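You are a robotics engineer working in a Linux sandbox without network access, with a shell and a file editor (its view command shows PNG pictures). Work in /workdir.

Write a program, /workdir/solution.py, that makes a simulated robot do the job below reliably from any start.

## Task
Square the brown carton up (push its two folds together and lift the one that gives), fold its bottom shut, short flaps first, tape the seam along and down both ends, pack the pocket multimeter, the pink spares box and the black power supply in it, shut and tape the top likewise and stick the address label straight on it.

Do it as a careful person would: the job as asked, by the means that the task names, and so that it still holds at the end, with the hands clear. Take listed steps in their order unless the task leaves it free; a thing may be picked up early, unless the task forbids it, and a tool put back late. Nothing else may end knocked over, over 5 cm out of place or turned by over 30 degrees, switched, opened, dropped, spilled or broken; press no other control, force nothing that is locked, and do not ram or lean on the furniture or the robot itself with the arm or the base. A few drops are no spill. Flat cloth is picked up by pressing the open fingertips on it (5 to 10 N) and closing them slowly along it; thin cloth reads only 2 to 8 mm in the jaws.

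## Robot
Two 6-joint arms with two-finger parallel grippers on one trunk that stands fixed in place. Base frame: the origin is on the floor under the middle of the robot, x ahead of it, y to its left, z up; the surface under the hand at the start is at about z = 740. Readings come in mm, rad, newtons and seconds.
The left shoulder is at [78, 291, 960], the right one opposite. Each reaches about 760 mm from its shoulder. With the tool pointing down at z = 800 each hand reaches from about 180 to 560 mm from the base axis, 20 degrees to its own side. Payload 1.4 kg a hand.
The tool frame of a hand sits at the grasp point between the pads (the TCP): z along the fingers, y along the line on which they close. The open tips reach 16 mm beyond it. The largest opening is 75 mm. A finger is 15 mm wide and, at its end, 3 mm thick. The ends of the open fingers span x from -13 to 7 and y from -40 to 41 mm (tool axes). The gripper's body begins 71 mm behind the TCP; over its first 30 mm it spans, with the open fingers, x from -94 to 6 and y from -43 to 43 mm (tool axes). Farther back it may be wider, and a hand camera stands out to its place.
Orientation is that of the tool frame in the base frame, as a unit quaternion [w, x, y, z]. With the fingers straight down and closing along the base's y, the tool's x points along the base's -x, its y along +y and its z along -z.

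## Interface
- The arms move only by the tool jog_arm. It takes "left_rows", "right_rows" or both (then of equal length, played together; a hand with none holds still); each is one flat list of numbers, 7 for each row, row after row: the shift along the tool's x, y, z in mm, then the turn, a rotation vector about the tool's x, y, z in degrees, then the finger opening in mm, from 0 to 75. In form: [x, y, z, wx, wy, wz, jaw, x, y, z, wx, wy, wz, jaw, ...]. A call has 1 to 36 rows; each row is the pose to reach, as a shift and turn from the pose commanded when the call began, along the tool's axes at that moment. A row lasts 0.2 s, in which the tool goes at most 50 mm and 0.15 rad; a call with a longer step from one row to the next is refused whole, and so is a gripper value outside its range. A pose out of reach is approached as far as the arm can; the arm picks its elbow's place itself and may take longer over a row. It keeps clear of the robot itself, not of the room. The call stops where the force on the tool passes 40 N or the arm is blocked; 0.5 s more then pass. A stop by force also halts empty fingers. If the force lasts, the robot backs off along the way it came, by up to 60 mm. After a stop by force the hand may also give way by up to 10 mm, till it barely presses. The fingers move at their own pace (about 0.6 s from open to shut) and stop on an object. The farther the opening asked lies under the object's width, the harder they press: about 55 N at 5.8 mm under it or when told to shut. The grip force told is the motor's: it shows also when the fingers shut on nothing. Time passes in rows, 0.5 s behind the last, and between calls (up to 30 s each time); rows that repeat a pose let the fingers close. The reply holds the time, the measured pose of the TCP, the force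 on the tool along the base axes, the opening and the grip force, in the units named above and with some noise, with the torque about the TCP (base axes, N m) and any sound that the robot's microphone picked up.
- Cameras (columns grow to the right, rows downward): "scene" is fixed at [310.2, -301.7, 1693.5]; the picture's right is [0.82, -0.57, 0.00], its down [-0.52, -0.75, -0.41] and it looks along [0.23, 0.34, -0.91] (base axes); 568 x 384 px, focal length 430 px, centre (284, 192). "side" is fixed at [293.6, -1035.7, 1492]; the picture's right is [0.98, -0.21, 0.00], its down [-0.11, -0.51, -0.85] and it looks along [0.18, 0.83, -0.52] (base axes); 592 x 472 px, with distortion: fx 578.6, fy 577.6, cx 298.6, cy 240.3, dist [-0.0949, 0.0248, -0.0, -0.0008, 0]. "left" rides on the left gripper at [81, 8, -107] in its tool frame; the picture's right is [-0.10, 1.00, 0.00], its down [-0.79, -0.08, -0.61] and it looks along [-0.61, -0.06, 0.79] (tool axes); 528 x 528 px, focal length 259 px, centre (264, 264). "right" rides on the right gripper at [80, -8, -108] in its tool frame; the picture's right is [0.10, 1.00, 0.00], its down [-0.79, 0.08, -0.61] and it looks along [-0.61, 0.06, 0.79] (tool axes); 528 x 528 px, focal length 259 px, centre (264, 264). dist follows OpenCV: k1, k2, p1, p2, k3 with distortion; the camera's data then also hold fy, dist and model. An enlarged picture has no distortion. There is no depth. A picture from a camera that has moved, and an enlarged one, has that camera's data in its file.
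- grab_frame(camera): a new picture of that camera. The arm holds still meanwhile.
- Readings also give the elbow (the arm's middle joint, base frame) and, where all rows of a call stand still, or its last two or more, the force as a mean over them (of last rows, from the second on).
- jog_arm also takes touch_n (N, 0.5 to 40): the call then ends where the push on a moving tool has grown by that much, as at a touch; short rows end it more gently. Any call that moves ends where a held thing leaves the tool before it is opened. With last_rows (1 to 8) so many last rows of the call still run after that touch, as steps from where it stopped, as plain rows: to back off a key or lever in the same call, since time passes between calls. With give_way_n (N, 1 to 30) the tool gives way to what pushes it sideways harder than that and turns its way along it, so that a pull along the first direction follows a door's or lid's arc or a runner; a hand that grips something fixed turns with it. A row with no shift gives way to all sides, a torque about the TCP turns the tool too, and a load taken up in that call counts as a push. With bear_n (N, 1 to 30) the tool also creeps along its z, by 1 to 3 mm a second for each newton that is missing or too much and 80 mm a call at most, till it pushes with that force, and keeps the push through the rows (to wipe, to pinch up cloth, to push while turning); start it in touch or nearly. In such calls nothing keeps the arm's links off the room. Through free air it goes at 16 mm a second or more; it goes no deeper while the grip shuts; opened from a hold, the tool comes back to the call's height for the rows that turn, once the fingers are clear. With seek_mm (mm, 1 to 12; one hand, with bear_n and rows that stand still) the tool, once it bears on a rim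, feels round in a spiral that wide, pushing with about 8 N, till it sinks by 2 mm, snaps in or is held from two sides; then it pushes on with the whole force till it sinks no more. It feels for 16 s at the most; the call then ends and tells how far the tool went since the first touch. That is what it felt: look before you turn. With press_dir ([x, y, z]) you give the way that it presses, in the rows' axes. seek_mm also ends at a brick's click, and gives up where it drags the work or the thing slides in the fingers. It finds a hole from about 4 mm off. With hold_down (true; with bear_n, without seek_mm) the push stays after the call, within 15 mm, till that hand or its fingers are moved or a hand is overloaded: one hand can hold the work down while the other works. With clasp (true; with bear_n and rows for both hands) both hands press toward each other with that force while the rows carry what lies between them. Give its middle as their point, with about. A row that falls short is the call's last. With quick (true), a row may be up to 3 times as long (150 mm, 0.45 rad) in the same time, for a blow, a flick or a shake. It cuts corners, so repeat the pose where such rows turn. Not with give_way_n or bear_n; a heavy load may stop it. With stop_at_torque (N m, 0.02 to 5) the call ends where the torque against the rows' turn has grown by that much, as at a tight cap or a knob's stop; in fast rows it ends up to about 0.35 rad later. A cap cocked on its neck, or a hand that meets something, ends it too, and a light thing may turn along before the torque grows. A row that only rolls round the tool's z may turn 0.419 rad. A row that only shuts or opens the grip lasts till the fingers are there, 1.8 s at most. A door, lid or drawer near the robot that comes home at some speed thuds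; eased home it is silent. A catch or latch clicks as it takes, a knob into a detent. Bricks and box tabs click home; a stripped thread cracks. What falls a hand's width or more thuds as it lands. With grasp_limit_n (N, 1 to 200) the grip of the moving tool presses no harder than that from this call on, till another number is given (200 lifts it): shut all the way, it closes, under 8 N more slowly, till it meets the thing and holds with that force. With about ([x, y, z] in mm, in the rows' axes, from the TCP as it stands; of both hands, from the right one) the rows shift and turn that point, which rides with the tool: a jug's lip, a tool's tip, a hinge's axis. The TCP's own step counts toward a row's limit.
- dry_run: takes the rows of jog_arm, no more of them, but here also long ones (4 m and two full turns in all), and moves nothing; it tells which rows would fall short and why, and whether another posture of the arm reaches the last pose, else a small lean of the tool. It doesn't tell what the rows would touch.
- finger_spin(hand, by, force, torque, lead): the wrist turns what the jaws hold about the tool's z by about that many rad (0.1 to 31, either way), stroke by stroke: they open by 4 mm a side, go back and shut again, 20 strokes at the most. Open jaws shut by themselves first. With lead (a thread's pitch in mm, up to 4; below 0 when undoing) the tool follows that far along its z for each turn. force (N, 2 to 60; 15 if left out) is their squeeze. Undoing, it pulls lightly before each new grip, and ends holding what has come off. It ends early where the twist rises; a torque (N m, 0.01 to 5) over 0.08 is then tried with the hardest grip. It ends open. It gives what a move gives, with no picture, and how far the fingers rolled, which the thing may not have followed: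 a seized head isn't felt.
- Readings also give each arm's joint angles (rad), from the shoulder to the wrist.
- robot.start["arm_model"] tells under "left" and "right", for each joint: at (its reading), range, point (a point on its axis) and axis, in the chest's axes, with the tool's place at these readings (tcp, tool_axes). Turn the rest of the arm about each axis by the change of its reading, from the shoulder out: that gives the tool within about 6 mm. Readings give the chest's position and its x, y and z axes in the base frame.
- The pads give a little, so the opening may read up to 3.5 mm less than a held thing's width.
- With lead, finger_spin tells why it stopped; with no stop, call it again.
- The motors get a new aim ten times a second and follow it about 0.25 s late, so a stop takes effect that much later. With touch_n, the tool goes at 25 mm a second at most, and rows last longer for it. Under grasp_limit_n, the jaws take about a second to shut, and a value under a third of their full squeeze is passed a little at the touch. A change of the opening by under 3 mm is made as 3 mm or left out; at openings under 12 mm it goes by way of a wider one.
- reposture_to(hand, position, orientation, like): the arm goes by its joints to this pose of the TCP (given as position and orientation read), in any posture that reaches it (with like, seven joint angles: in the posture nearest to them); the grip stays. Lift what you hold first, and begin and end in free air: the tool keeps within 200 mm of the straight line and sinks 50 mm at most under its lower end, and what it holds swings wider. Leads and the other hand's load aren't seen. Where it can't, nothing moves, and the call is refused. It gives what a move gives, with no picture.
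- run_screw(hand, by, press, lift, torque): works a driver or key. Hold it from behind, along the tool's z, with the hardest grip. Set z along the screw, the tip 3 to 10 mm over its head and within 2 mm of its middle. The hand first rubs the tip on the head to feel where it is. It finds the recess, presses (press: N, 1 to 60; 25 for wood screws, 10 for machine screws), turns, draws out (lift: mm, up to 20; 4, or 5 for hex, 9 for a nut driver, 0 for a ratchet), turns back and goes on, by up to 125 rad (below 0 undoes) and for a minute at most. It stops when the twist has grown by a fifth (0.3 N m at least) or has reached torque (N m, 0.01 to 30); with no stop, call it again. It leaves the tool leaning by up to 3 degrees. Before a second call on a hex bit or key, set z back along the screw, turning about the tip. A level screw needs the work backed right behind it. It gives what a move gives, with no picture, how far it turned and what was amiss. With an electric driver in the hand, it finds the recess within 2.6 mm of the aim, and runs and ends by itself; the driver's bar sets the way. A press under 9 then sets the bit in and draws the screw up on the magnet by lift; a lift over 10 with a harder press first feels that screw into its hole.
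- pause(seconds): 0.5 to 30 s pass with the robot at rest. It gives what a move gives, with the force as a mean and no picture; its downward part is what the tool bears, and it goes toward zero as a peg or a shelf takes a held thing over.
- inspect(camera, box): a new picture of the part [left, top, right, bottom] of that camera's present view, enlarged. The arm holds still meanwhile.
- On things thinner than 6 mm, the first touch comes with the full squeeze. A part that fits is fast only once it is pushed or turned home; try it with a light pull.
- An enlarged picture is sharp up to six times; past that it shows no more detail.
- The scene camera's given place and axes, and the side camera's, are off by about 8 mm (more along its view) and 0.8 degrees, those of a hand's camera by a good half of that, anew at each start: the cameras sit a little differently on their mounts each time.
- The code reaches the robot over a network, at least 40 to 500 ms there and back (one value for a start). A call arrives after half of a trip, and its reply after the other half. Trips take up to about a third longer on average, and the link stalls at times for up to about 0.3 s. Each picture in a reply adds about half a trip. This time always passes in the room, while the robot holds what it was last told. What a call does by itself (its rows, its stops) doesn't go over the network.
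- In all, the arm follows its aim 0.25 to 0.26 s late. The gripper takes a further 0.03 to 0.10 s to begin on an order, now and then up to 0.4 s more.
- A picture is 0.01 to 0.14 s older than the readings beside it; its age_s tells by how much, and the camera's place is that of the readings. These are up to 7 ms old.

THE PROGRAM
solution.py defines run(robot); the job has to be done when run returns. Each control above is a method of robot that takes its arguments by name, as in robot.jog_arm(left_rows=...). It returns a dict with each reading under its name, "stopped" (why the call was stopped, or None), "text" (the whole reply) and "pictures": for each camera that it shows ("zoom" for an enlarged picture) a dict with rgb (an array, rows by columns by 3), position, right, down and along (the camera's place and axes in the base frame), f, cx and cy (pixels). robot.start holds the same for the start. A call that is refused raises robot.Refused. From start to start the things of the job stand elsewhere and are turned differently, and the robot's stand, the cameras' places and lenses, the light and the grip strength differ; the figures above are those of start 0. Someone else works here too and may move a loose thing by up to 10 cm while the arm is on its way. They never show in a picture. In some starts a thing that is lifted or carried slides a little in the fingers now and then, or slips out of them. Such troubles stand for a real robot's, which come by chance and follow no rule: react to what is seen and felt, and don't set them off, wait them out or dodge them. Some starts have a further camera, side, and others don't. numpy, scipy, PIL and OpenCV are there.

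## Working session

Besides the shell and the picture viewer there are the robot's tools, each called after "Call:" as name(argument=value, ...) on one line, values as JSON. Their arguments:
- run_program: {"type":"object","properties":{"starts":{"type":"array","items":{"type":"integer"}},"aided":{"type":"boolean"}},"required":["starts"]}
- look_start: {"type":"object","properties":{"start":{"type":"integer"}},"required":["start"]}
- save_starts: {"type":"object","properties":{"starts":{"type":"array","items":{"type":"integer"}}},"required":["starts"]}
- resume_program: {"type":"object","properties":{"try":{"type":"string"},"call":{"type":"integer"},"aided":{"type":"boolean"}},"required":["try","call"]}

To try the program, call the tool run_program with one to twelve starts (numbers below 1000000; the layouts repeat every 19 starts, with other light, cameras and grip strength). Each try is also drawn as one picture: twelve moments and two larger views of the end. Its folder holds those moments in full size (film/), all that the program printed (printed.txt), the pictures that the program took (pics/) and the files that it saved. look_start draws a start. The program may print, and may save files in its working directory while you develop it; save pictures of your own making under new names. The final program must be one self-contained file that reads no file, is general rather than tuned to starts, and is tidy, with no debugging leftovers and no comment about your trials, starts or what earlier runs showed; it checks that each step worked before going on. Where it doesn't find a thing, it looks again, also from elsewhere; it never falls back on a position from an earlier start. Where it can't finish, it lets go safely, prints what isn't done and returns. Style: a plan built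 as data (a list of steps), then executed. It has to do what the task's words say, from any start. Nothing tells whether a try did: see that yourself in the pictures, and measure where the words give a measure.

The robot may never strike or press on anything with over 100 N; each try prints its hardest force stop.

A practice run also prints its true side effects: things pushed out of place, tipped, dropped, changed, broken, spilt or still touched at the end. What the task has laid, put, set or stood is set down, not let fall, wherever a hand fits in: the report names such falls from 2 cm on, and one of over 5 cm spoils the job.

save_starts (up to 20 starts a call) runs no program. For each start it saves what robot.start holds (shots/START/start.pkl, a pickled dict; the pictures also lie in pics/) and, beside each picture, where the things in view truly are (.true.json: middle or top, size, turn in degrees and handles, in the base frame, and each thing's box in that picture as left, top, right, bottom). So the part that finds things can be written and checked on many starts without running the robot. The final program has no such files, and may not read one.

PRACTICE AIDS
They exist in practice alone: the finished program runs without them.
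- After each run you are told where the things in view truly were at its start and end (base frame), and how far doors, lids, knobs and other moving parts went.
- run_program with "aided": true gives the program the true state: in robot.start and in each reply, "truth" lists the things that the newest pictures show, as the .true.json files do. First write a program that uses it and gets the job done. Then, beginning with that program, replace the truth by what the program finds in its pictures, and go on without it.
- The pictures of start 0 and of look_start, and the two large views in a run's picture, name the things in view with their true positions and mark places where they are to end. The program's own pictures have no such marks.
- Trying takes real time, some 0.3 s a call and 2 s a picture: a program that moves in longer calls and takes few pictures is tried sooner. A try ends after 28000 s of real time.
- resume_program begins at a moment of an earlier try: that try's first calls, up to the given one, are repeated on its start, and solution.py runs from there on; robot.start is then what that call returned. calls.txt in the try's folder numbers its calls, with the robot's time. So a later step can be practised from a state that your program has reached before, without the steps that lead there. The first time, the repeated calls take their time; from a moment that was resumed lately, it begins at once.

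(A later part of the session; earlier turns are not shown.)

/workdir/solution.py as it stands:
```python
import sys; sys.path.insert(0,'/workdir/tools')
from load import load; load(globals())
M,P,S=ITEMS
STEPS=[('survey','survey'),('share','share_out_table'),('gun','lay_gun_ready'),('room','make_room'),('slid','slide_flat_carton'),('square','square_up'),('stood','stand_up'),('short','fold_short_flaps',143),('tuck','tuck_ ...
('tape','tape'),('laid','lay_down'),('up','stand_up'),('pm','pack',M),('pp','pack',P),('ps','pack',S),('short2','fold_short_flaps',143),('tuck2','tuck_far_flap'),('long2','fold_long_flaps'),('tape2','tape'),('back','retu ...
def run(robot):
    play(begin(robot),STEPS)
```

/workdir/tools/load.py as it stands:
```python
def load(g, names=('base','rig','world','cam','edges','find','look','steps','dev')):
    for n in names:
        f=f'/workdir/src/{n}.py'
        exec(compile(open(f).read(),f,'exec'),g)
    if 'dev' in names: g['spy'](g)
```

View /workdir/v/a.png

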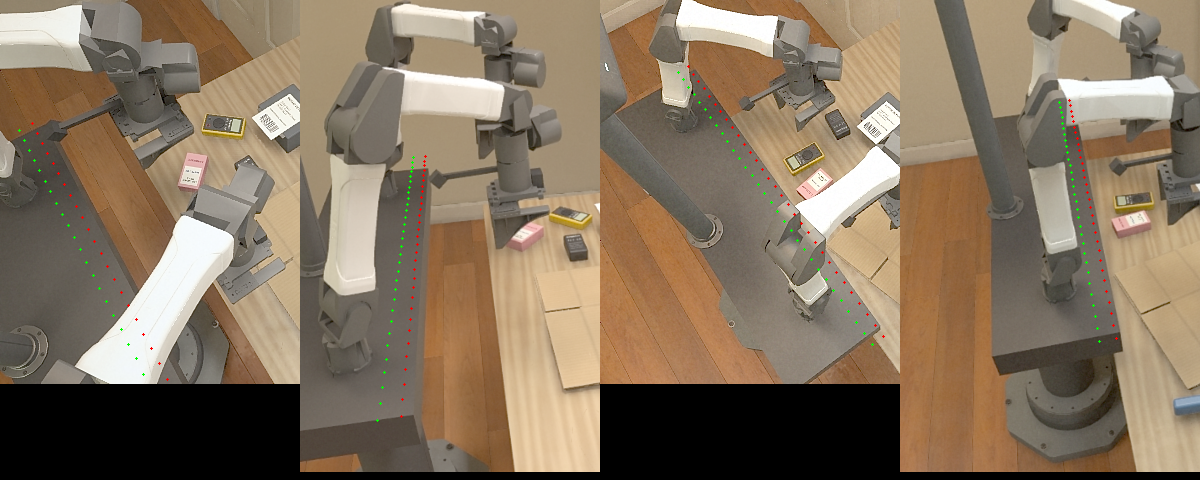

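```bash
cd /workdir; wc -l src/*.py tools/*.py solution.py
```

```text
  110 src/base.py
  130 src/cam.py
  126 src/dev.py
  160 src/edges.py
   69 src/find.py
  159 src/look.py
  314 src/rig.py
  516 src/steps.py
  166 src/world.py
   58 tools/fake.py
   36 tools/lab.py
    5 tools/load.py
   12 tools/mont.py
    7 solution.py
 1868 total
```

```bash
cd /workdir; cat src/base.py src/rig.py
```

```text
import collections
import copy
import functools
import itertools
import math
import numpy as np
import cv2
from scipy.optimize import least_squares
from scipy.sparse import coo_matrix
from scipy.sparse.csgraph import connected_components
from scipy.spatial.distance import cdist
from scipy.spatial.transform import Rotation

TABLE = 740.0
UP = np.array([0.0, 0.0, 1.0])
SIDES = ("left", "right")


def vec(*a):
    return np.array(a, float)


def norm(v):
    return math.sqrt(np.dot(v, v))


def unit(v):
    return np.asarray(v, float) / norm(v)


def cross(a, b):
    return vec(a[1] * b[2] - a[2] * b[1], a[2] * b[0] - a[0] * b[2], a[0] * b[1] - a[1] * b[0])


def cos(deg):
    return math.cos(math.radians(deg))


def sin(deg):
    return math.sin(math.radians(deg))


def rot(axis, deg):
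    return Rotation.from_rotvec(unit(axis) * math.radians(deg)).as_matrix()


def rotvec(R):
    return Rotation.from_matrix(R).as_rotvec()


def from_rotvec(w):
    return Rotation.from_rotvec(w).as_matrix()


def from_quat(q):
    return Rotation.from_quat([q[1], q[2], q[3], q[0]]).as_matrix()


def to_quat(R):
    x, y, z, w = Rotation.from_matrix(R).as_quat()
    return [float(w), float(x), float(y), float(z)]


def frame(z, x=None, y=None):
    """Tool axes with the fingers along z and its x (or y) as near as can be to the given one."""
    z = unit(z)
    if x is None:
        x = cross(y, z)
    x = unit(np.asarray(x, float) - z * np.dot(x, z))
    return np.column_stack([x, cross(z, x), z])


def heading(deg):
    a = math.radians(deg)
    return vec(math.cos(a), math.sin(a), 0)


def bearing(v):
    return math.degrees(math.atan2(v[1], v[0]))


def wrap(deg, period=360.0):
    return (deg + period / 2) % period - period / 2


UPPER, FORE, FORE_BEND, WRIST, HAND, CRANK = 264.0, 252.2, 0.2402, 73.7, 166.6, 43.5
LIMITS = np.array([[-2.58, 3.01], [-1.535, 2.059], [0.035, 3.054], [-1.535, 1.535], [0.035, 3.106], [-2.059, 2.059]])


def joints_for(side, p, R, zero=0.0):
    """Joint angles (elbow up) for a tool pose, and their least distance from a limit (below 0: out of reach)."""
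    s = 1.0 if side == "left" else -1.0
    w = p - R[:, 2] * HAND - R[:, 0] * CRANK - vec(60, 300 * s, 960)
    phi = math.atan2(w[1], w[0])
    r, n = vec(math.cos(phi), math.sin(phi), 0), vec(-math.sin(phi), math.cos(phi), 0)
    z = R[:, 2]
    pitch = math.atan2(z @ r, z[2]) % (2 * math.pi)
    link = r * math.sin(pitch) + UP * math.cos(pitch)
    yaw = math.asin(max(-1.0, min(1.0, z @ n)))
    a, b = w @ r - 20 - WRIST * math.sin(pitch), w[2] - WRIST * math.cos(pitch)
    d = math.hypot(a, b)
    c = (d * d - UPPER ** 2 - FORE ** 2) / (2 * UPPER * FORE)
    bend = math.acos(max(-1.0, min(1.0, c)))
    j2 = math.atan2(a, b) - math.atan2(FORE * math.sin(bend), UPPER + FORE * math.cos(bend))
    j3 = bend + FORE_BEND
    x0 = cross(n, link)
    roll = math.atan2(cross(x0, R[:, 0]) @ z, x0 @ R[:, 0])
    q = vec(-s * phi, j2, j3, pitch - j2 - j3, math.pi / 2 + s * yaw, -s * roll)
    room = min(np.min(q - zero - LIMITS[:, 0]), np.min(LIMITS[:, 1] - q + zero), (UPPER + FORE - d) / 60.0)
    return q, room
class Trouble(Exception):
    """A step did not work out."""


class Pose:
    def __init__(self, p, R=np.eye(3)):
        self.p, self.R = np.array(p, float), np.array(R, float)

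    def __matmul__(self, other):
        if isinstance(other, Pose):
            return Pose(self.p + self.R @ other.p, self.R @ other.R)
        return np.asarray(other, float) @ self.R.T + self.p

    def __add__(self, shift):
        return Pose(self.p + shift, self.R)

    def __sub__(self, shift):
        return Pose(self.p - shift, self.R)

    def inv(self):
        return Pose(-self.R.T @ self.p, self.R.T)

    def toward(self, other, t):
        return Pose(self.p + (other.p - self.p) * t, self.R @ from_rotvec(rotvec(self.R.T @ other.R) * t))

    def turned(self, axis, deg, about=None):
        about = self.p if about is None else about
        Q = rot(axis, deg)
        return Pose(about + Q @ (self.p - about), Q @ self.R)

    def gap(self, other):
        """Distance (mm) and angle (degrees) to another pose."""
        return norm(other.p - self.p), math.degrees(norm(rotvec(self.R.T @ other.R)))


ORIGIN, TIP = Pose((0, 0, 0)), Pose((3, 0, 16))
SPRINGS = vec(330, 280, 250, 11.5, 14, 10)
PLAY = np.radians(vec(0.035, 0.035, 0.035, 0.4, 0.4, 0.4))
FOOT_LEAN = np.radians(vec(0, -0.85, 0))
SWEEP = vec(500, 500, 400, 260, 200, 120)


def shoulder(side):
    return vec(60, 300 if side == "left" else -300, 960)


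def pose_for(side, q):
    """The pose of the TCP at these joint angles."""
    s = 1.0 if side == "left" else -1.0
    r, n = heading(math.degrees(-s * q[0])), heading(math.degrees(-s * q[0]) + 90)
    fore, pitch, yaw = q[1] + q[2] - FORE_BEND, q[1] + q[2] + q[3], s * (q[4] - math.pi / 2)
    link = r * math.sin(pitch) + UP * math.cos(pitch)
    w = (shoulder(side) + r * (20 + UPPER * math.sin(q[1]) + FORE * math.sin(fore))
         + UP * (UPPER * math.cos(q[1]) + FORE * math.cos(fore)) + link * WRIST)
    z = link * math.cos(yaw) + n * math.sin(yaw)
    x0 = cross(n, link)
    x = x0 * math.cos(q[5]) - s * cross(z, x0) * math.sin(q[5])
    return Pose(w + z * HAND + x * CRANK, np.column_stack([x, cross(z, x), z]))


def own_weight(side, q):
    """The torques (N m) that the arm's own weight puts on its joints."""
    s = 1.0 if side == "left" else -1.0
    upper, fore, pitch = UPPER * math.sin(q[1]), FORE * math.sin(q[1] + q[2] - FORE_BEND), q[1] + q[2] + q[3]
    yaw = s * (q[4] - math.pi / 2)
    hand = (WRIST + 50 * math.cos(yaw)) * math.sin(pitch)
    return vec(0, 2.95 * upper + 1.72 * fore + hand, 1.72 * fore + hand, hand, 50 * s * math.sin(yaw) * math.cos(pitch), 0) / 102


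def jacobian(side, q, tool=TIP):
    """Shift (m) and turn (rad) of the working point for a radian of each joint."""
    at, columns = pose_for(side, q) @ tool, []
    for k in range(6):
        near = pose_for(side, q + np.eye(6)[k] * 1e-4) @ tool
        D = near.R @ at.R.T
        columns.append(vec(*(near.p - at.p) / 1000, D[2, 1], D[0, 2], D[1, 0]) / 1e-4)
    return np.column_stack(columns)


class Flaws:
    """How an arm differs from its readings: the joints' zeros, the place of its foot and the slip of its camera."""
    SPREAD = vec(0.012, 0.012, 0.015, 0.05, 0.025, 0.03, 11, 3, 3, 0.005, 0.005, 0.004, 3, 3, 9, 0.006, 0.006, 0.006)

    def __init__(self, side, x=np.zeros(18)):
        x, foot = x * self.SPREAD, Pose(shoulder(side))
        self.side, self.zero, self.slip = side, x[:6], Pose(x[12:15], from_rotvec(x[15:]))
        self.base = foot @ Pose(x[6:9], from_rotvec(x[9:12] + FOOT_LEAN)) @ foot.inv()

    def true(self, read, strain=lambda q: 0.0):
        """The TCP as it truly is when the motors tell read."""
        q = joints_for(self.side, read.p, read.R)[0] + self.zero
        return self.base @ pose_for(self.side, q + PLAY * (own_weight(self.side, q) - strain(q)))

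    def joints(self, tcp):
        """The true joint angles for a pose of the TCP, and the room left to their limits."""
        tcp = self.base.inv() @ tcp
        return joints_for(self.side, tcp.p, tcp.R, self.zero)


class Hand:
    """One arm: its working point (tool), where that is to be (goal) and what it is to exert there (push)."""

    def __init__(self, side, rig):
        self.side, self.rig = side, rig
        self.tool, self.load, self.held, self.carried = TIP, None, None, None
        self.flaws, self.push, self.bias = Flaws(side), np.zeros(3), np.zeros(6)
        self.aim, self.goal = self.read, self.pose
        self.jaw = float(np.clip(self.width, 0, 75))

    @property
    def read(self):
        """The TCP as the motors tell it."""
        return Pose(self.rig.now[self.side + "_position"], from_quat(self.rig.now[self.side + "_orientation"]))

    @property
    def pose(self):
        """The working point as it truly is."""
        return self.flaws.true(self.read, lambda q: self.strain(q, self.push)) @ self.tool

    @property
    def width(self):
        return self.rig.now[self.side + "_grip_width"]

    @property
    def force(self):
        return np.array(self.rig.now[self.side + "_force"])

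    @property
    def miss(self):
        return self.pose.p - self.goal.p

    def use(self, tool, load=None):
        """Work with another point of the hand; load is the weight (N) it carries and its place from that point."""
        self.goal = self.goal @ self.tool.inv() @ tool
        self.tool, self.load, self.bias = tool, load, np.zeros(6)

    def joints(self, pose):
        return self.flaws.joints(pose @ self.tool.inv())[0]

    def posed(self, q):
        return self.flaws.base @ pose_for(self.side, q) @ self.tool

    def reach(self, pose):
        return self.flaws.joints(pose @ self.tool.inv())[1]

    def balls(self, pose=None, jaw=None):
        return arm_balls(self.side, (pose or self.goal) @ self.tool.inv(), self.jaw if jaw is None else jaw, self.carried)

    def room(self, pose, jaw=None, but=(), alone=False):
        """How far the arm would be from the things around it and, unless alone, from the other arm."""
        balls = self.balls(pose, jaw)
        room = clearance(balls, self.rig.things(*but))
        room = min(room, np.min(balls[:-FOREARM_BALLS, 0] - balls[:-FOREARM_BALLS, 3]) - TRUNK_FRONT)
        other = self.rig.right if self is self.rig.left else self.rig.left
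        return room if alone else min(room, apart(balls, other.balls()) - 10)

    def ease(self, pose, jaw=None, axes=np.eye(3), near=None, **things):
        """Turn a pose about its working point no more than it takes to be in reach and clear of things."""
        boxes = [b for group in {**self.rig.world, **things}.values() for b in group if b.distance(pose.p) < 420]
        turned = lambda w: Pose(pose.p, pose.R @ from_rotvec(w @ axes))

        def lacks(w):
            balls = self.balls(turned(w), jaw)
            need = np.minimum(0.16 * np.linalg.norm(balls[:, :3] - pose.p, axis=1) - 4, 15) + balls[:, 3]
            room = np.min([b.distance(balls[:, :3]) for b in boxes], axis=0)
            return np.concatenate([w * 8, [100 * max(0.0, 0.17 - self.reach(turned(w)))], np.maximum(need - room, 0)])

        first = np.zeros(len(axes)) if near is None else axes @ rotvec(pose.R.T @ near.R)
        return turned(least_squares(lacks, first, x_scale=0.1, max_nfev=25, ftol=1e-3).x)

    def strain(self, q, push):
        """The joint torques that it takes to exert push and to bear the load."""
        if not self.load and not push.any():
            return np.zeros(6)
        weight, place = self.load or (0.0, np.zeros(3))
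        torque = cross((pose_for(self.side, q) @ self.tool).R @ place / 1000, UP * weight)
        return jacobian(self.side, q, self.tool).T @ vec(*push + UP * weight, *torque)

    def command(self, goal, push):
        """The TCP pose to ask for, so that the springy joints leave the working point at goal."""
        q = self.joints(goal)
        give = self.strain(q, push) * (1 / SPRINGS + PLAY) - PLAY * own_weight(self.side, q)
        return pose_for(self.side, q - self.flaws.zero + self.bias + give)

    def trim(self, *held, gain=0.9):
        """Correct for what the hand missed its goal by, except along the directions in which something holds it."""
        for n in held:
            self.goal = self.goal + n * (n @ self.miss)
        q = self.joints(self.goal)
        J = jacobian(self.side, q, self.tool)
        slip = vec(*-self.miss / 1000, *rotvec(self.goal.R @ self.pose.R.T))
        free = np.eye(6) - sum(np.outer(vec(*n, 0, 0, 0), vec(*n, 0, 0, 0)) for n in held)
        give = free @ (J / SPRINGS) @ J.T @ free
        self.bias = self.bias + gain * J.T @ np.linalg.solve(give + np.eye(6) * 1e-5, free @ slip) / SPRINGS


class Rig:
    """The robot, moved by poses in the base frame."""

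    def __init__(self, robot):
        self.robot, self.now = robot, robot.start
        self.left, self.right = Hand("left", self), Hand("right", self)
        self.hands = {"left": self.left, "right": self.right}
        self.world = {"table": [TABLE_TOP], "stand": [STAND]}

    def things(self, *but):
        return [box for name, boxes in self.world.items() if name not in but for box in boxes]

    def go(self, *keys, speed=200.0, turn=40.0, rest=2, **options):
        """Move through keys ({side: pose, side_push: force, side_jaw: opening}); returns why it stopped, or None."""
        hands = [h for s, h in self.hands.items() if any(k.startswith(s) for key in keys for k in key)]
        rows = {h.side: [] for h in hands}
        last = {h.side: h.aim for h in hands}
        for key in keys:
            ends = {h.side: (key.get(h.side, h.goal), key.get(h.side + "_push", h.push)) for h in hands}
            gaps = [h.goal.gap(ends[h.side][0]) for h in hands]
            parts = max([1] + [math.ceil(max(d / 120, a / 25)) for d, a in gaps])
            for k in range(1, parts + 1):
                aims = {h.side: h.command(h.goal.toward(ends[h.side][0], k / parts),
                                          h.push + (ends[h.side][1] - h.push) * k / parts) for h in hands}
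                step, swing = min(48.0, key.get("speed", speed) * 0.2), min(8.2, key.get("turn", turn) * 0.2)
                n = max([key.get("rows", 1)] + [math.ceil(max(d / step, a / swing) - 1e-6)
                                                for d, a in (last[s].gap(aims[s]) for s in aims)])
                for h in hands:
                    jaw = key.get(h.side + "_jaw", h.jaw)
                    rows[h.side] += [(last[h.side].toward(aims[h.side], (i + 1) / n), jaw) for i in range(n)]
                last = aims
            for h in hands:
                h.goal, h.push = ends[h.side]
                h.jaw = key.get(h.side + "_jaw", h.jaw)
        return self.play({s: r + r[-1:] * rest for s, r in rows.items()}, **options)

    def move(self, *keys, **options):
        why = self.go(*keys, **options)
        if why:
            raise Trouble(f"a hand was stopped: {why}")

    def play(self, rows, **options):
        for first in range(0, max(len(r) for r in rows.values()), 36):
            args = {}
            for s, r in rows.items():
                back, flat = self.hands[s].aim.inv(), []
                for pose, jaw in r[first:first + 36]:
                    step = back @ pose
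                    flat += [*step.p, *np.degrees(rotvec(step.R)), np.clip(jaw, 0, 75)]
                args[s + "_rows"] = [round(float(x), 4) for x in flat]
            self.now = self.robot.jog_arm(**args, **options)
            why = self.now["stopped"] or ("out of reach" if "out of reach" in self.now["text"] else None)
            for s, r in rows.items():
                hand = self.hands[s]
                hand.aim = hand.read if why else r[first:first + 36][-1][0]
                if why:
                    hand.push, hand.bias = np.zeros(3), np.zeros(6)
                    hand.goal = hand.pose
            if why:
                return why
        return None

    def way(self, side, goal, jaw):
        """Poses that lead the hand to goal through free air: trees grown in the joints from both ends, then straightened."""
        hand, dice = self.hands[side], np.random.default_rng(0)
        jaw = max(jaw, hand.jaw)
        ends = [hand.joints(p) for p in (hand.goal, goal)]
        rooms = [hand.room(p, jaw) - 2 for p in (hand.goal, goal)]
        length = lambda a, b: np.linalg.norm((a - b) * SWEEP, axis=-1)
        steps = lambda a, b: np.linspace(a, b, 2 + int(length(a, b) / 18))[1:]

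        def free(q):
            return hand.room(hand.posed(q), jaw) >= min([22.0] + [r + 0.08 * length(q, e) for r, e in zip(rooms, ends)])

        def grow(tree, to):
            route = min(tree, key=lambda route: length(route[-1], to))
            for q in itertools.takewhile(free, steps(route[-1], to)):
                route = route + [q]
                tree.append(route)
            return route

        trees = [[[q]] for q in ends]
        routes = [grow(trees[0], ends[1]), [ends[1]]]
        for k in itertools.count():
            if length(routes[0][-1], routes[1][-1]) < 1e-6:
                break
            if k > 1500:
                raise Trouble(f"no free way for the {side} hand")
            q = ends[0] + (ends[1] - ends[0]) * dice.uniform() + dice.normal(0, 0.25 + min(k, 300) / 600, 6)
            routes[k % 2] = grow(trees[k % 2], np.clip(q, LIMITS[:, 0] + 0.25, LIMITS[:, 1] - 0.15))
            routes[1 - k % 2] = grow(trees[1 - k % 2], routes[k % 2][-1])
        route = routes[0] + routes[1][-2::-1]
        for _ in range(40 if k else 0):
            i, j = sorted(dice.integers(0, len(route), 2))
            if j > i + 2 and all(free(q) for q in steps(route[i], route[j])):
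                route[i + 1:j + 1] = list(steps(route[i], route[j]))
        return [hand.posed(q) for q in route[2:-1:2]] + [goal]

    def travel(self, side, goal, jaw=None, speed=230.0, **options):
        """Move one hand through free air."""
        hand = self.hands[side]
        jaw = hand.jaw if jaw is None else jaw
        hand.bias = np.zeros(6)
        keys = [{side: p, side + "_push": np.zeros(3), side + "_jaw": jaw} for p in self.way(side, goal, jaw)]
        self.move(*keys, speed=speed, **options)

    def let_go(self, *sides):
        """Stop pushing, and leave the hands where they are."""
        for side in sides:
            self.hands[side].bias = np.zeros(6)
        self.go({**{s: Pose(self.hands[s].pose.p, self.hands[s].goal.R) for s in sides}, **{s + "_push": np.zeros(3) for s in sides}},
                speed=80, rest=0)

    def grip(self, side, opening, **options):
        return self.go({side + "_jaw": opening}, rest=1, **options)

    def pause(self, seconds=0.5):
        self.now = self.robot.pause(seconds=seconds)
```

```bash
cd /workdir; cat src/world.py src/cam.py
```

```text
class Box:
    def __init__(self, pose, size):
        self.pose, self.half = pose, np.array(size, float) / 2

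    def distance(self, points):
        q = np.abs((points - self.pose.p) @ self.pose.R) - self.half
        return np.linalg.norm(np.maximum(q, 0), axis=-1) + np.minimum(q.max(-1), 0)

    def at(self, place):
        return Box(place @ self.pose, 2 * self.half)


def block(pose, x, y, z):
    """A box given by its spans along the axes of a pose."""
    spans = np.array([x, y, z], float)
    return Box(pose @ Pose(spans.mean(1)), np.abs(spans[:, 1] - spans[:, 0]))


def level(p, yaw):
    return Pose(p, rot(UP, yaw))


def string_of_balls(a, b, radius, step=None, n=None):
    n = n or max(1, math.ceil(norm(np.subtract(b, a)) / (step or radius)))
    return np.column_stack([np.linspace(a, b, n + 1), np.full(n + 1, radius)])


@functools.lru_cache(None)
def hand_balls(side, jaw):
    """The hand as balls (x, y, z, radius) in the TCP's axes."""
    eye = (86, 8 if side == "left" else -8, -114)
    parts = [string_of_balls((-43, 0, -120), (-43, 0, -165), 34), string_of_balls((-10, 0, -135), eye, 8, 16), [(*eye, 19)]]
    for s in (-1, 1):
        for f in np.linspace(0, 1, 8):
            for y in (jaw / 2 + 1.5, jaw / 2 + 1.5 + 20 * f):
                parts.append(string_of_balls((6, s * y, 15 - 86 * f), (-7 - 86 * f, s * y, 15 - 86 * f), 1.5, 16))
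        for y in (15, 42):
            parts.append(string_of_balls((-8, s * y, -86), (-80, s * y, -86), 15))
    return np.vstack(parts)


def arm_balls(side, tcp, jaw, carried=None):
    """Hand, wrist and arm as balls in the base frame."""
    balls = hand_balls(side, round(jaw / 5) * 5)
    if carried is not None:
        balls = np.vstack([balls, carried])
    q = joints_for(side, tcp.p, tcp.R)[0]
    r = heading(math.degrees(q[0]) * (-1 if side == "left" else 1))
    along = lambda pitch: r * math.sin(pitch) + UP * math.cos(pitch)
    elbow = vec(60, 300 if side == "left" else -300, 960) + r * 20 + along(q[1]) * UPPER
    knuckle = tcp @ vec(-CRANK, 0, -HAND)
    wrist = knuckle - along(q[1] + q[2] + q[3]) * WRIST
    return np.vstack([carried_along(tcp, balls),
                      string_of_balls(knuckle, wrist, 46, n=2), string_of_balls(wrist, elbow, 44, n=FOREARM_BALLS - 1)])


def clearance(balls, boxes):
    return min((np.min(b.distance(balls[:, :3]) - balls[:, 3]) for b in boxes), default=500.0)


def apart(balls, others):
    return np.min(cdist(balls[:, :3], others[:, :3]) - balls[:, 3:] - others[:, 3])


TABLE_TOP = block(ORIGIN, (-500, 1500), (-1500, 1500), (0, TABLE))
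STAND = block(ORIGIN, (-300, 150), (-450, 450), (0, 885))
TRUNK_FRONT, FOREARM_BALLS = 95.0, 7

LONG, WIDE, HIGH, FLAP, CARD = 220.0, 150.0, 96.0, 76.0, 3.5
ON_FLAPS, ON_BOTTOM = HIGH + FLAP, HIGH + CARD


class Carton:
    """The opened carton. Its pose lies in the middle of its lower end, x to the right, z to its upper end;
    rim is the height of the upper creases, skew how far it is out of square, folded how far the upper flaps are bent in."""
    PLACES = {"left": (-1, 0), "right": (1, 0), "near": (0, -1), "far": (0, 1)}

    def __init__(self, pose, rim, skew=0.0, **folded):
        self.pose, self.rim, self.skew = pose, rim, skew
        self.folded = {**dict.fromkeys(self.PLACES, 0.0), **folded}
        self.u, self.t = pose.R[:, 0], cross(UP, pose.R[:, 0])
        self.stands = pose.R[2, 2] > 0.7
        self.place = level((*(pose @ vec(0, 0, rim - HIGH / 2))[:2], TABLE), bearing(self.u))

    def bent(self, **folded):
        return Carton(self.pose, self.rim, self.skew, **{**self.folded, **folded})

    def moved(self, pose):
        return Carton(pose, self.rim, self.skew, **self.folded)

    def at(self, x=0.0, y=0.0, z=0.0):
        return self.pose @ vec(x, y, self.rim + z)

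    def flap(self, name, angle=None):
        """A flap's pose: in the middle of its crease, y outward from its face, z toward its free edge."""
        (x, y), s, c = self.PLACES[name], sin(self.skew), cos(self.skew)
        out, up = self.pose.R @ vec(x * c, y - x * s, 0), self.pose.R[:, 2]
        upright = Pose(self.at(x * LONG / 2 + y * s * WIDE / 2, y * c * WIDE / 2, -CARD * abs(x)), frame(up, y=out))
        return upright.turned(cross(out, up), self.folded[name] if angle is None else angle)

    def leaf(self, name, angle=None):
        half = (WIDE if self.PLACES[name][0] else LONG) / 2 - 3
        return block(self.flap(name, angle), (-half, half), (0, CARD), (0, FLAP))

    def boxes(self):
        parts = []
        for name, (x, _) in self.PLACES.items():
            crease, half, wall = self.flap(name, 0), (WIDE if x else LONG) / 2, HIGH - 2 * CARD * abs(x)
            parts += [self.leaf(name), block(crease, (-half, half), (0, CARD), (-wall, 0))]
            if self.rim == ON_FLAPS:
                parts.append(block(crease, (3 - half, half - 3), (0, CARD), (-wall - FLAP, -wall)))
        return parts


def lying(place, rim, skew=0.0):
    """The carton on its side with the upper end toward the robot; place is on the table under the middle of its walls."""
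    return Carton(place @ Pose((0, rim - HIGH / 2, WIDE / 2 * cos(skew) + CARD), rot((1, 0, 0), 90)), rim, skew)


def flat_carton(place, opened=2.0):
    """The panels of the carton lying on its front wall; place is under the middle of that wall, x toward the right fold."""
    boxes, corner = [], place @ Pose((-LONG / 2, 0, CARD + 1))
    for length, turn in ((LONG, opened), (WIDE, 180 - opened), (LONG, opened), (WIDE, 0)):
        crease = HIGH / 2 - (CARD if length == WIDE else 0)
        boxes.append(block(corner, (0, length), (-crease, crease), (-CARD, 0)))
        boxes += [block(corner, (3, length - 3), (s * crease, s * (crease + FLAP)), (-CARD, 0)) for s in (-1, 1)]
        corner = corner @ Pose((length, 0, 0), rot((0, -1, 0), turn))
    return boxes


def brick(x, y, z):
    return block(ORIGIN, (-x / 2, x / 2), (-y / 2, y / 2), (0, z))


def carried_along(place, balls):
    return np.column_stack([place @ balls[:, :3], balls[:, 3]])


FLAT, GUN, LABEL, LEAFLET = "flat carton", "tape gun", "address label", "leaflet"
ITEMS = {"pocket multimeter": (105.0, 55.0, 29.0), "pink spares box": (90.0, 50.0, 28.0), "black power supply": (80.0, 45.0, 30.0)}
LABEL_HEIGHT, SHEET = 75.0, Pose((0, 0, 0), rot((-1, 0, 0), 28))

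# Each thing's axes start on the table: under an item's middle (x along it), the label's middle (y into the feeder),
# the middle of the leaflet's foot (y backward) and the middle of the gun's roll (x toward its nose).
BODIES = {**{name: [brick(*size)] for name, size in ITEMS.items()},
          FLAT: [block(ORIGIN, (-110, 260), (-124, 124), (0, 13))],
          LABEL: [block(ORIGIN, (-60, 60), (-33, 85), (0, 76)), block(ORIGIN, (-39, 39), (-58, 0), (73, 77))],
          LEAFLET: [block(SHEET, (-210, 210), (0, 100), (0, 300))],
          GUN: [block(level((0, 0, 0), yaw), (-52, 52), (-24, 24), (0, 56)) for yaw in (0, 45, 90, 135)]
          + [block(ORIGIN, (-186, -55), (-37, -13), (0, 46)), block(level((0, 0, 0), -30), (50, 132), (-14, 24), (0, 58))]}
ROLLER, HANDLE = Pose((103.5, -61, 30)), vec(-88, -25.5, 26)
GUN_BALLS = np.vstack([[(28 * cos(a), 28 * sin(a), 30, 27) for a in range(0, 360, 45)],
                       string_of_balls((-175, -25, 30), (-60, -25, 30), 16), string_of_balls((104, -61, 10), (104, -61, 46), 12),
                       string_of_balls((88, -38, 8), (88, -38, 50), 7), string_of_balls((-55, -40, 3), (95, -60, 3), 5, 15)])


def item_balls(name):
    length, width, height = ITEMS[name]
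    r = height / 2
    return np.vstack([string_of_balls((r - length / 2, y, r), (length / 2 - r, y, r), r) for y in (r - width / 2, width / 2 - r)])


# How a thing is held: its width at the grip, the opening and the force for it, its shape, its working point and its load.
Hold = collections.namedtuple("Hold", "width opening force balls point load")
HOLDS = {**{name: Hold(size[1] - 2, size[1] + 20, 22, item_balls(name), ORIGIN, (1.0, UP * 15)) for name, size in ITEMS.items()},
         GUN: Hold(22, 60, 200, GUN_BALLS, ROLLER, (4.0, vec(-105, 50, -5)))}
class View:
    """A picture of a hand's camera: pose.R has the picture's right, down and along as columns."""

    def __init__(self, pic, side, read, true, slip, balls):
        self.rgb, self.side, self.read = pic["rgb"], side, read
        self.f, self.centre = pic["f"], vec(pic["cx"], pic["cy"]) - 0.5
        axes = np.column_stack([pic["right"], pic["down"], pic["along"]])
        self.mount = read.inv() @ Pose(pic["position"], Rotation.from_matrix(axes).as_matrix())
        self.pose = true @ self.mount @ slip
        self.free = np.ones(self.rgb.shape[:2], np.uint8)
        for (x, y, z), r in zip(self.pose.inv() @ balls[:, :3], balls[:, 3]):
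            if z > r + 25:
                radius = self.f * (r + 8) * norm((x, y, z)) / z ** 2
                cv2.circle(self.free, tuple(int(c) for c in self.centre + self.f * vec(x, y) / z), int(min(radius, 400)), 0, -1)
        self.free[:3], self.free[-3:], self.free[:, :3], self.free[:, -3:] = 0, 0, 0, 0
        shade = np.log(cv2.GaussianBlur(self.rgb.astype(np.float32), (0, 0), 0.8) + 8)
        self.shade, self.edges = shade - self.wood(shade), edge_map(shade, self.free)

    def wood(self, shade):
        """The shade that the table top has in this picture."""
        uv = self.project([(x, y, TABLE) for x in range(330, 620, 12) for y in range(-650, 300, 12)])
        seen = self.pick(uv, shade)[self.pick(uv, self.free) > 0]
        seen = seen if len(seen) > 40 else shade[self.free > 0]
        woody = np.all(np.abs(np.diff(seen) + (0.3, 0.38)) < (0.2, 0.28), axis=1)
        return np.median(seen[woody] if woody.sum() > 20 else seen, axis=0)

    def place(self, flaws):
        """The camera's true pose."""
        return flaws.true(self.read) @ self.mount @ flaws.slip

    def project(self, points):
        q = (np.asarray(points, float) - self.pose.p) @ self.pose.R
        return q[..., :2] / np.maximum(q[..., 2:], 1.0) * self.f + self.centre

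    def rays(self, uv):
        """Unit rays through these pixels, in the camera's axes."""
        xy = (np.asarray(uv, float) - self.centre) / self.f
        rays = np.concatenate([xy, np.ones_like(xy[..., :1])], -1)
        return rays / np.linalg.norm(rays, axis=-1, keepdims=True)

    def pick(self, uv, image):
        """An image's nearest pixels."""
        h, w = image.shape[:2]
        return image[np.clip(uv[..., 1] + 0.5, 0, h - 1).astype(int), np.clip(uv[..., 0] + 0.5, 0, w - 1).astype(int)]

    def sample(self, uv, image):
        """An image's values between pixels; uv is a table of places."""
        uv = np.asarray(uv, np.float32)
        return cv2.remap(image, uv[..., 0], uv[..., 1], cv2.INTER_LINEAR, borderMode=cv2.BORDER_REPLICATE)

    def shows(self, points, boxes):
        return (self.pick(self.project(points), self.free) > 0) & in_sight(points, self.pose.p, boxes)

    def edges_near(self, points, ways, offsets):
        """The pixels and normals of points on lines, and how clear an edge runs beside each, by offset."""
        uv = self.project(points)
        along = self.project(points + ways) - uv
        normal = along[:, ::-1] * (1, -1) / (np.linalg.norm(along, axis=1, keepdims=True) + 1e-9)
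        found = self.sample(uv[:, None] + normal[:, None] * offsets[:, None], self.edges)
        return uv, normal, np.sum(found * doubled(normal)[:, None], -1)


def feature_tracks(views):
    """Points that at least three views show: for each sighting the view, the point and the ray."""
    sift, rays, marks, links = cv2.SIFT_create(1500, contrastThreshold=0.025, enable_precise_upscale=True), [], [], []
    for view in views:
        spots, described = sift.detectAndCompute(cv2.cvtColor(view.rgb, cv2.COLOR_RGB2GRAY), view.free)
        rays.append(view.rays(np.reshape([s.pt for s in spots], (-1, 2))))
        marks.append(np.sqrt(described / described.sum(1, keepdims=True)) if spots else np.zeros((0, 128)))
    first = np.cumsum([0] + [len(r) for r in rays])
    for i, j in itertools.combinations([k for k, r in enumerate(rays) if len(r) > 20], 2):
        alike = marks[i] @ marks[j].T
        b, (second, best) = alike.argmax(1), np.partition(alike, -2, axis=1)[:, -2:].T
        a = np.nonzero((alike.argmax(0)[b] == np.arange(len(b))) & (1 - best < 0.62 * (1 - second)))[0]
        normal = np.cross(rays[i][a] @ views[i].pose.R.T, rays[j][b[a]] @ views[j].pose.R.T)
        base = views[j].pose.p - views[i].pose.p
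        a = a[np.abs(normal @ base) < 0.15 * norm(base) + 20 * np.linalg.norm(normal, axis=1)]
        if len(a) >= 14:
            p, q = rays[i][a], rays[j][b[a]]
            good = cv2.findEssentialMat(p[:, :2] / p[:, 2:], q[:, :2] / q[:, 2:], np.eye(3), cv2.RANSAC, 0.999, 0.004)[1]
            if good is not None and good.sum() >= 13:
                a = a[good.ravel() > 0]
                links.append(np.column_stack([first[i] + a, first[j] + b[a]]))
    if not links:
        raise Trouble("the pictures have nothing in common")
    links = np.vstack(links)
    point = connected_components(coo_matrix((np.ones(len(links)), links.T), (first[-1],) * 2), directed=False)[1]
    seer = np.repeat(np.arange(len(views)), np.diff(first))
    sightings, seers = np.bincount(point), np.bincount(np.unique(point * len(views) + seer) // len(views))
    keep = ((sightings >= 3) & (sightings == seers))[point]
    return seer[keep], np.unique(point[keep], return_inverse=True)[1], np.vstack(rays)[keep]


def triangulate(poses, seer, point, rays, weight):
    """Where the rays of each point meet; by how much (rad) and at what distance each ray passes it."""
    eyes = np.array([p.p for p in poses])[seer]
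    along = np.einsum("nij,nj->ni", np.array([p.R for p in poses])[seer], rays)
    across = (np.eye(3) - along[:, :, None] * along[:, None, :]) * weight[:, None, None]
    total = lambda table: np.column_stack([np.bincount(point, column) for column in table.T])
    places = np.linalg.solve(total(across.reshape(-1, 9)).reshape(-1, 3, 3) + 1e-12 * np.eye(3),
                             total(np.einsum("nij,nj->ni", across, eyes))[..., None])[..., 0]
    distance = np.linalg.norm(places[point] - eyes, axis=1)
    return places, (places[point] - eyes) / distance[:, None] - along, distance


def calibrate(views):
    """The arms' flaws that make the views agree, by side."""
    tracks = feature_tracks(views)

    def errors(x):
        return {s: Flaws(s, y) for s, y in zip(SIDES, x.reshape(2, -1))}

    def meet(x, weight):
        found = errors(x)
        return triangulate([v.place(found[v.side]) for v in views], *tracks, weight)

    x, trust, distance = np.zeros(36), np.ones(len(tracks[0])), 400.0
    for scale in vec(20, 12, 8, 5, 3, 2, 1.5, 1.5, 1.5) / 260:
        for _ in range(3):
            _, miss, distance = meet(x, trust * (400 / np.clip(distance, 100, 3000)) ** 2)
            trust = 1 / (1 + np.sum(miss ** 2, 1) / scale ** 2) ** 2 + 1e-6
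        weight = trust * (400 / np.clip(distance, 100, 3000)) ** 2
        rest = lambda x: (meet(x, weight)[1] * np.sqrt(trust)[:, None] / scale).ravel()
        r = rest(x)
        J = np.column_stack([(rest(x + step * 1e-3) - r) / 1e-3 for step in np.eye(36)])
        x = x - np.linalg.solve(J.T @ J + np.eye(36), J.T @ r + x)
    good = np.linalg.norm(miss, axis=1) < 0.006
    if min(np.sum(good & np.array([v.side == s for v in views])[tracks[0]]) for s in SIDES) < 150:
        raise Trouble("the pictures do not agree")
    return errors(x)
```

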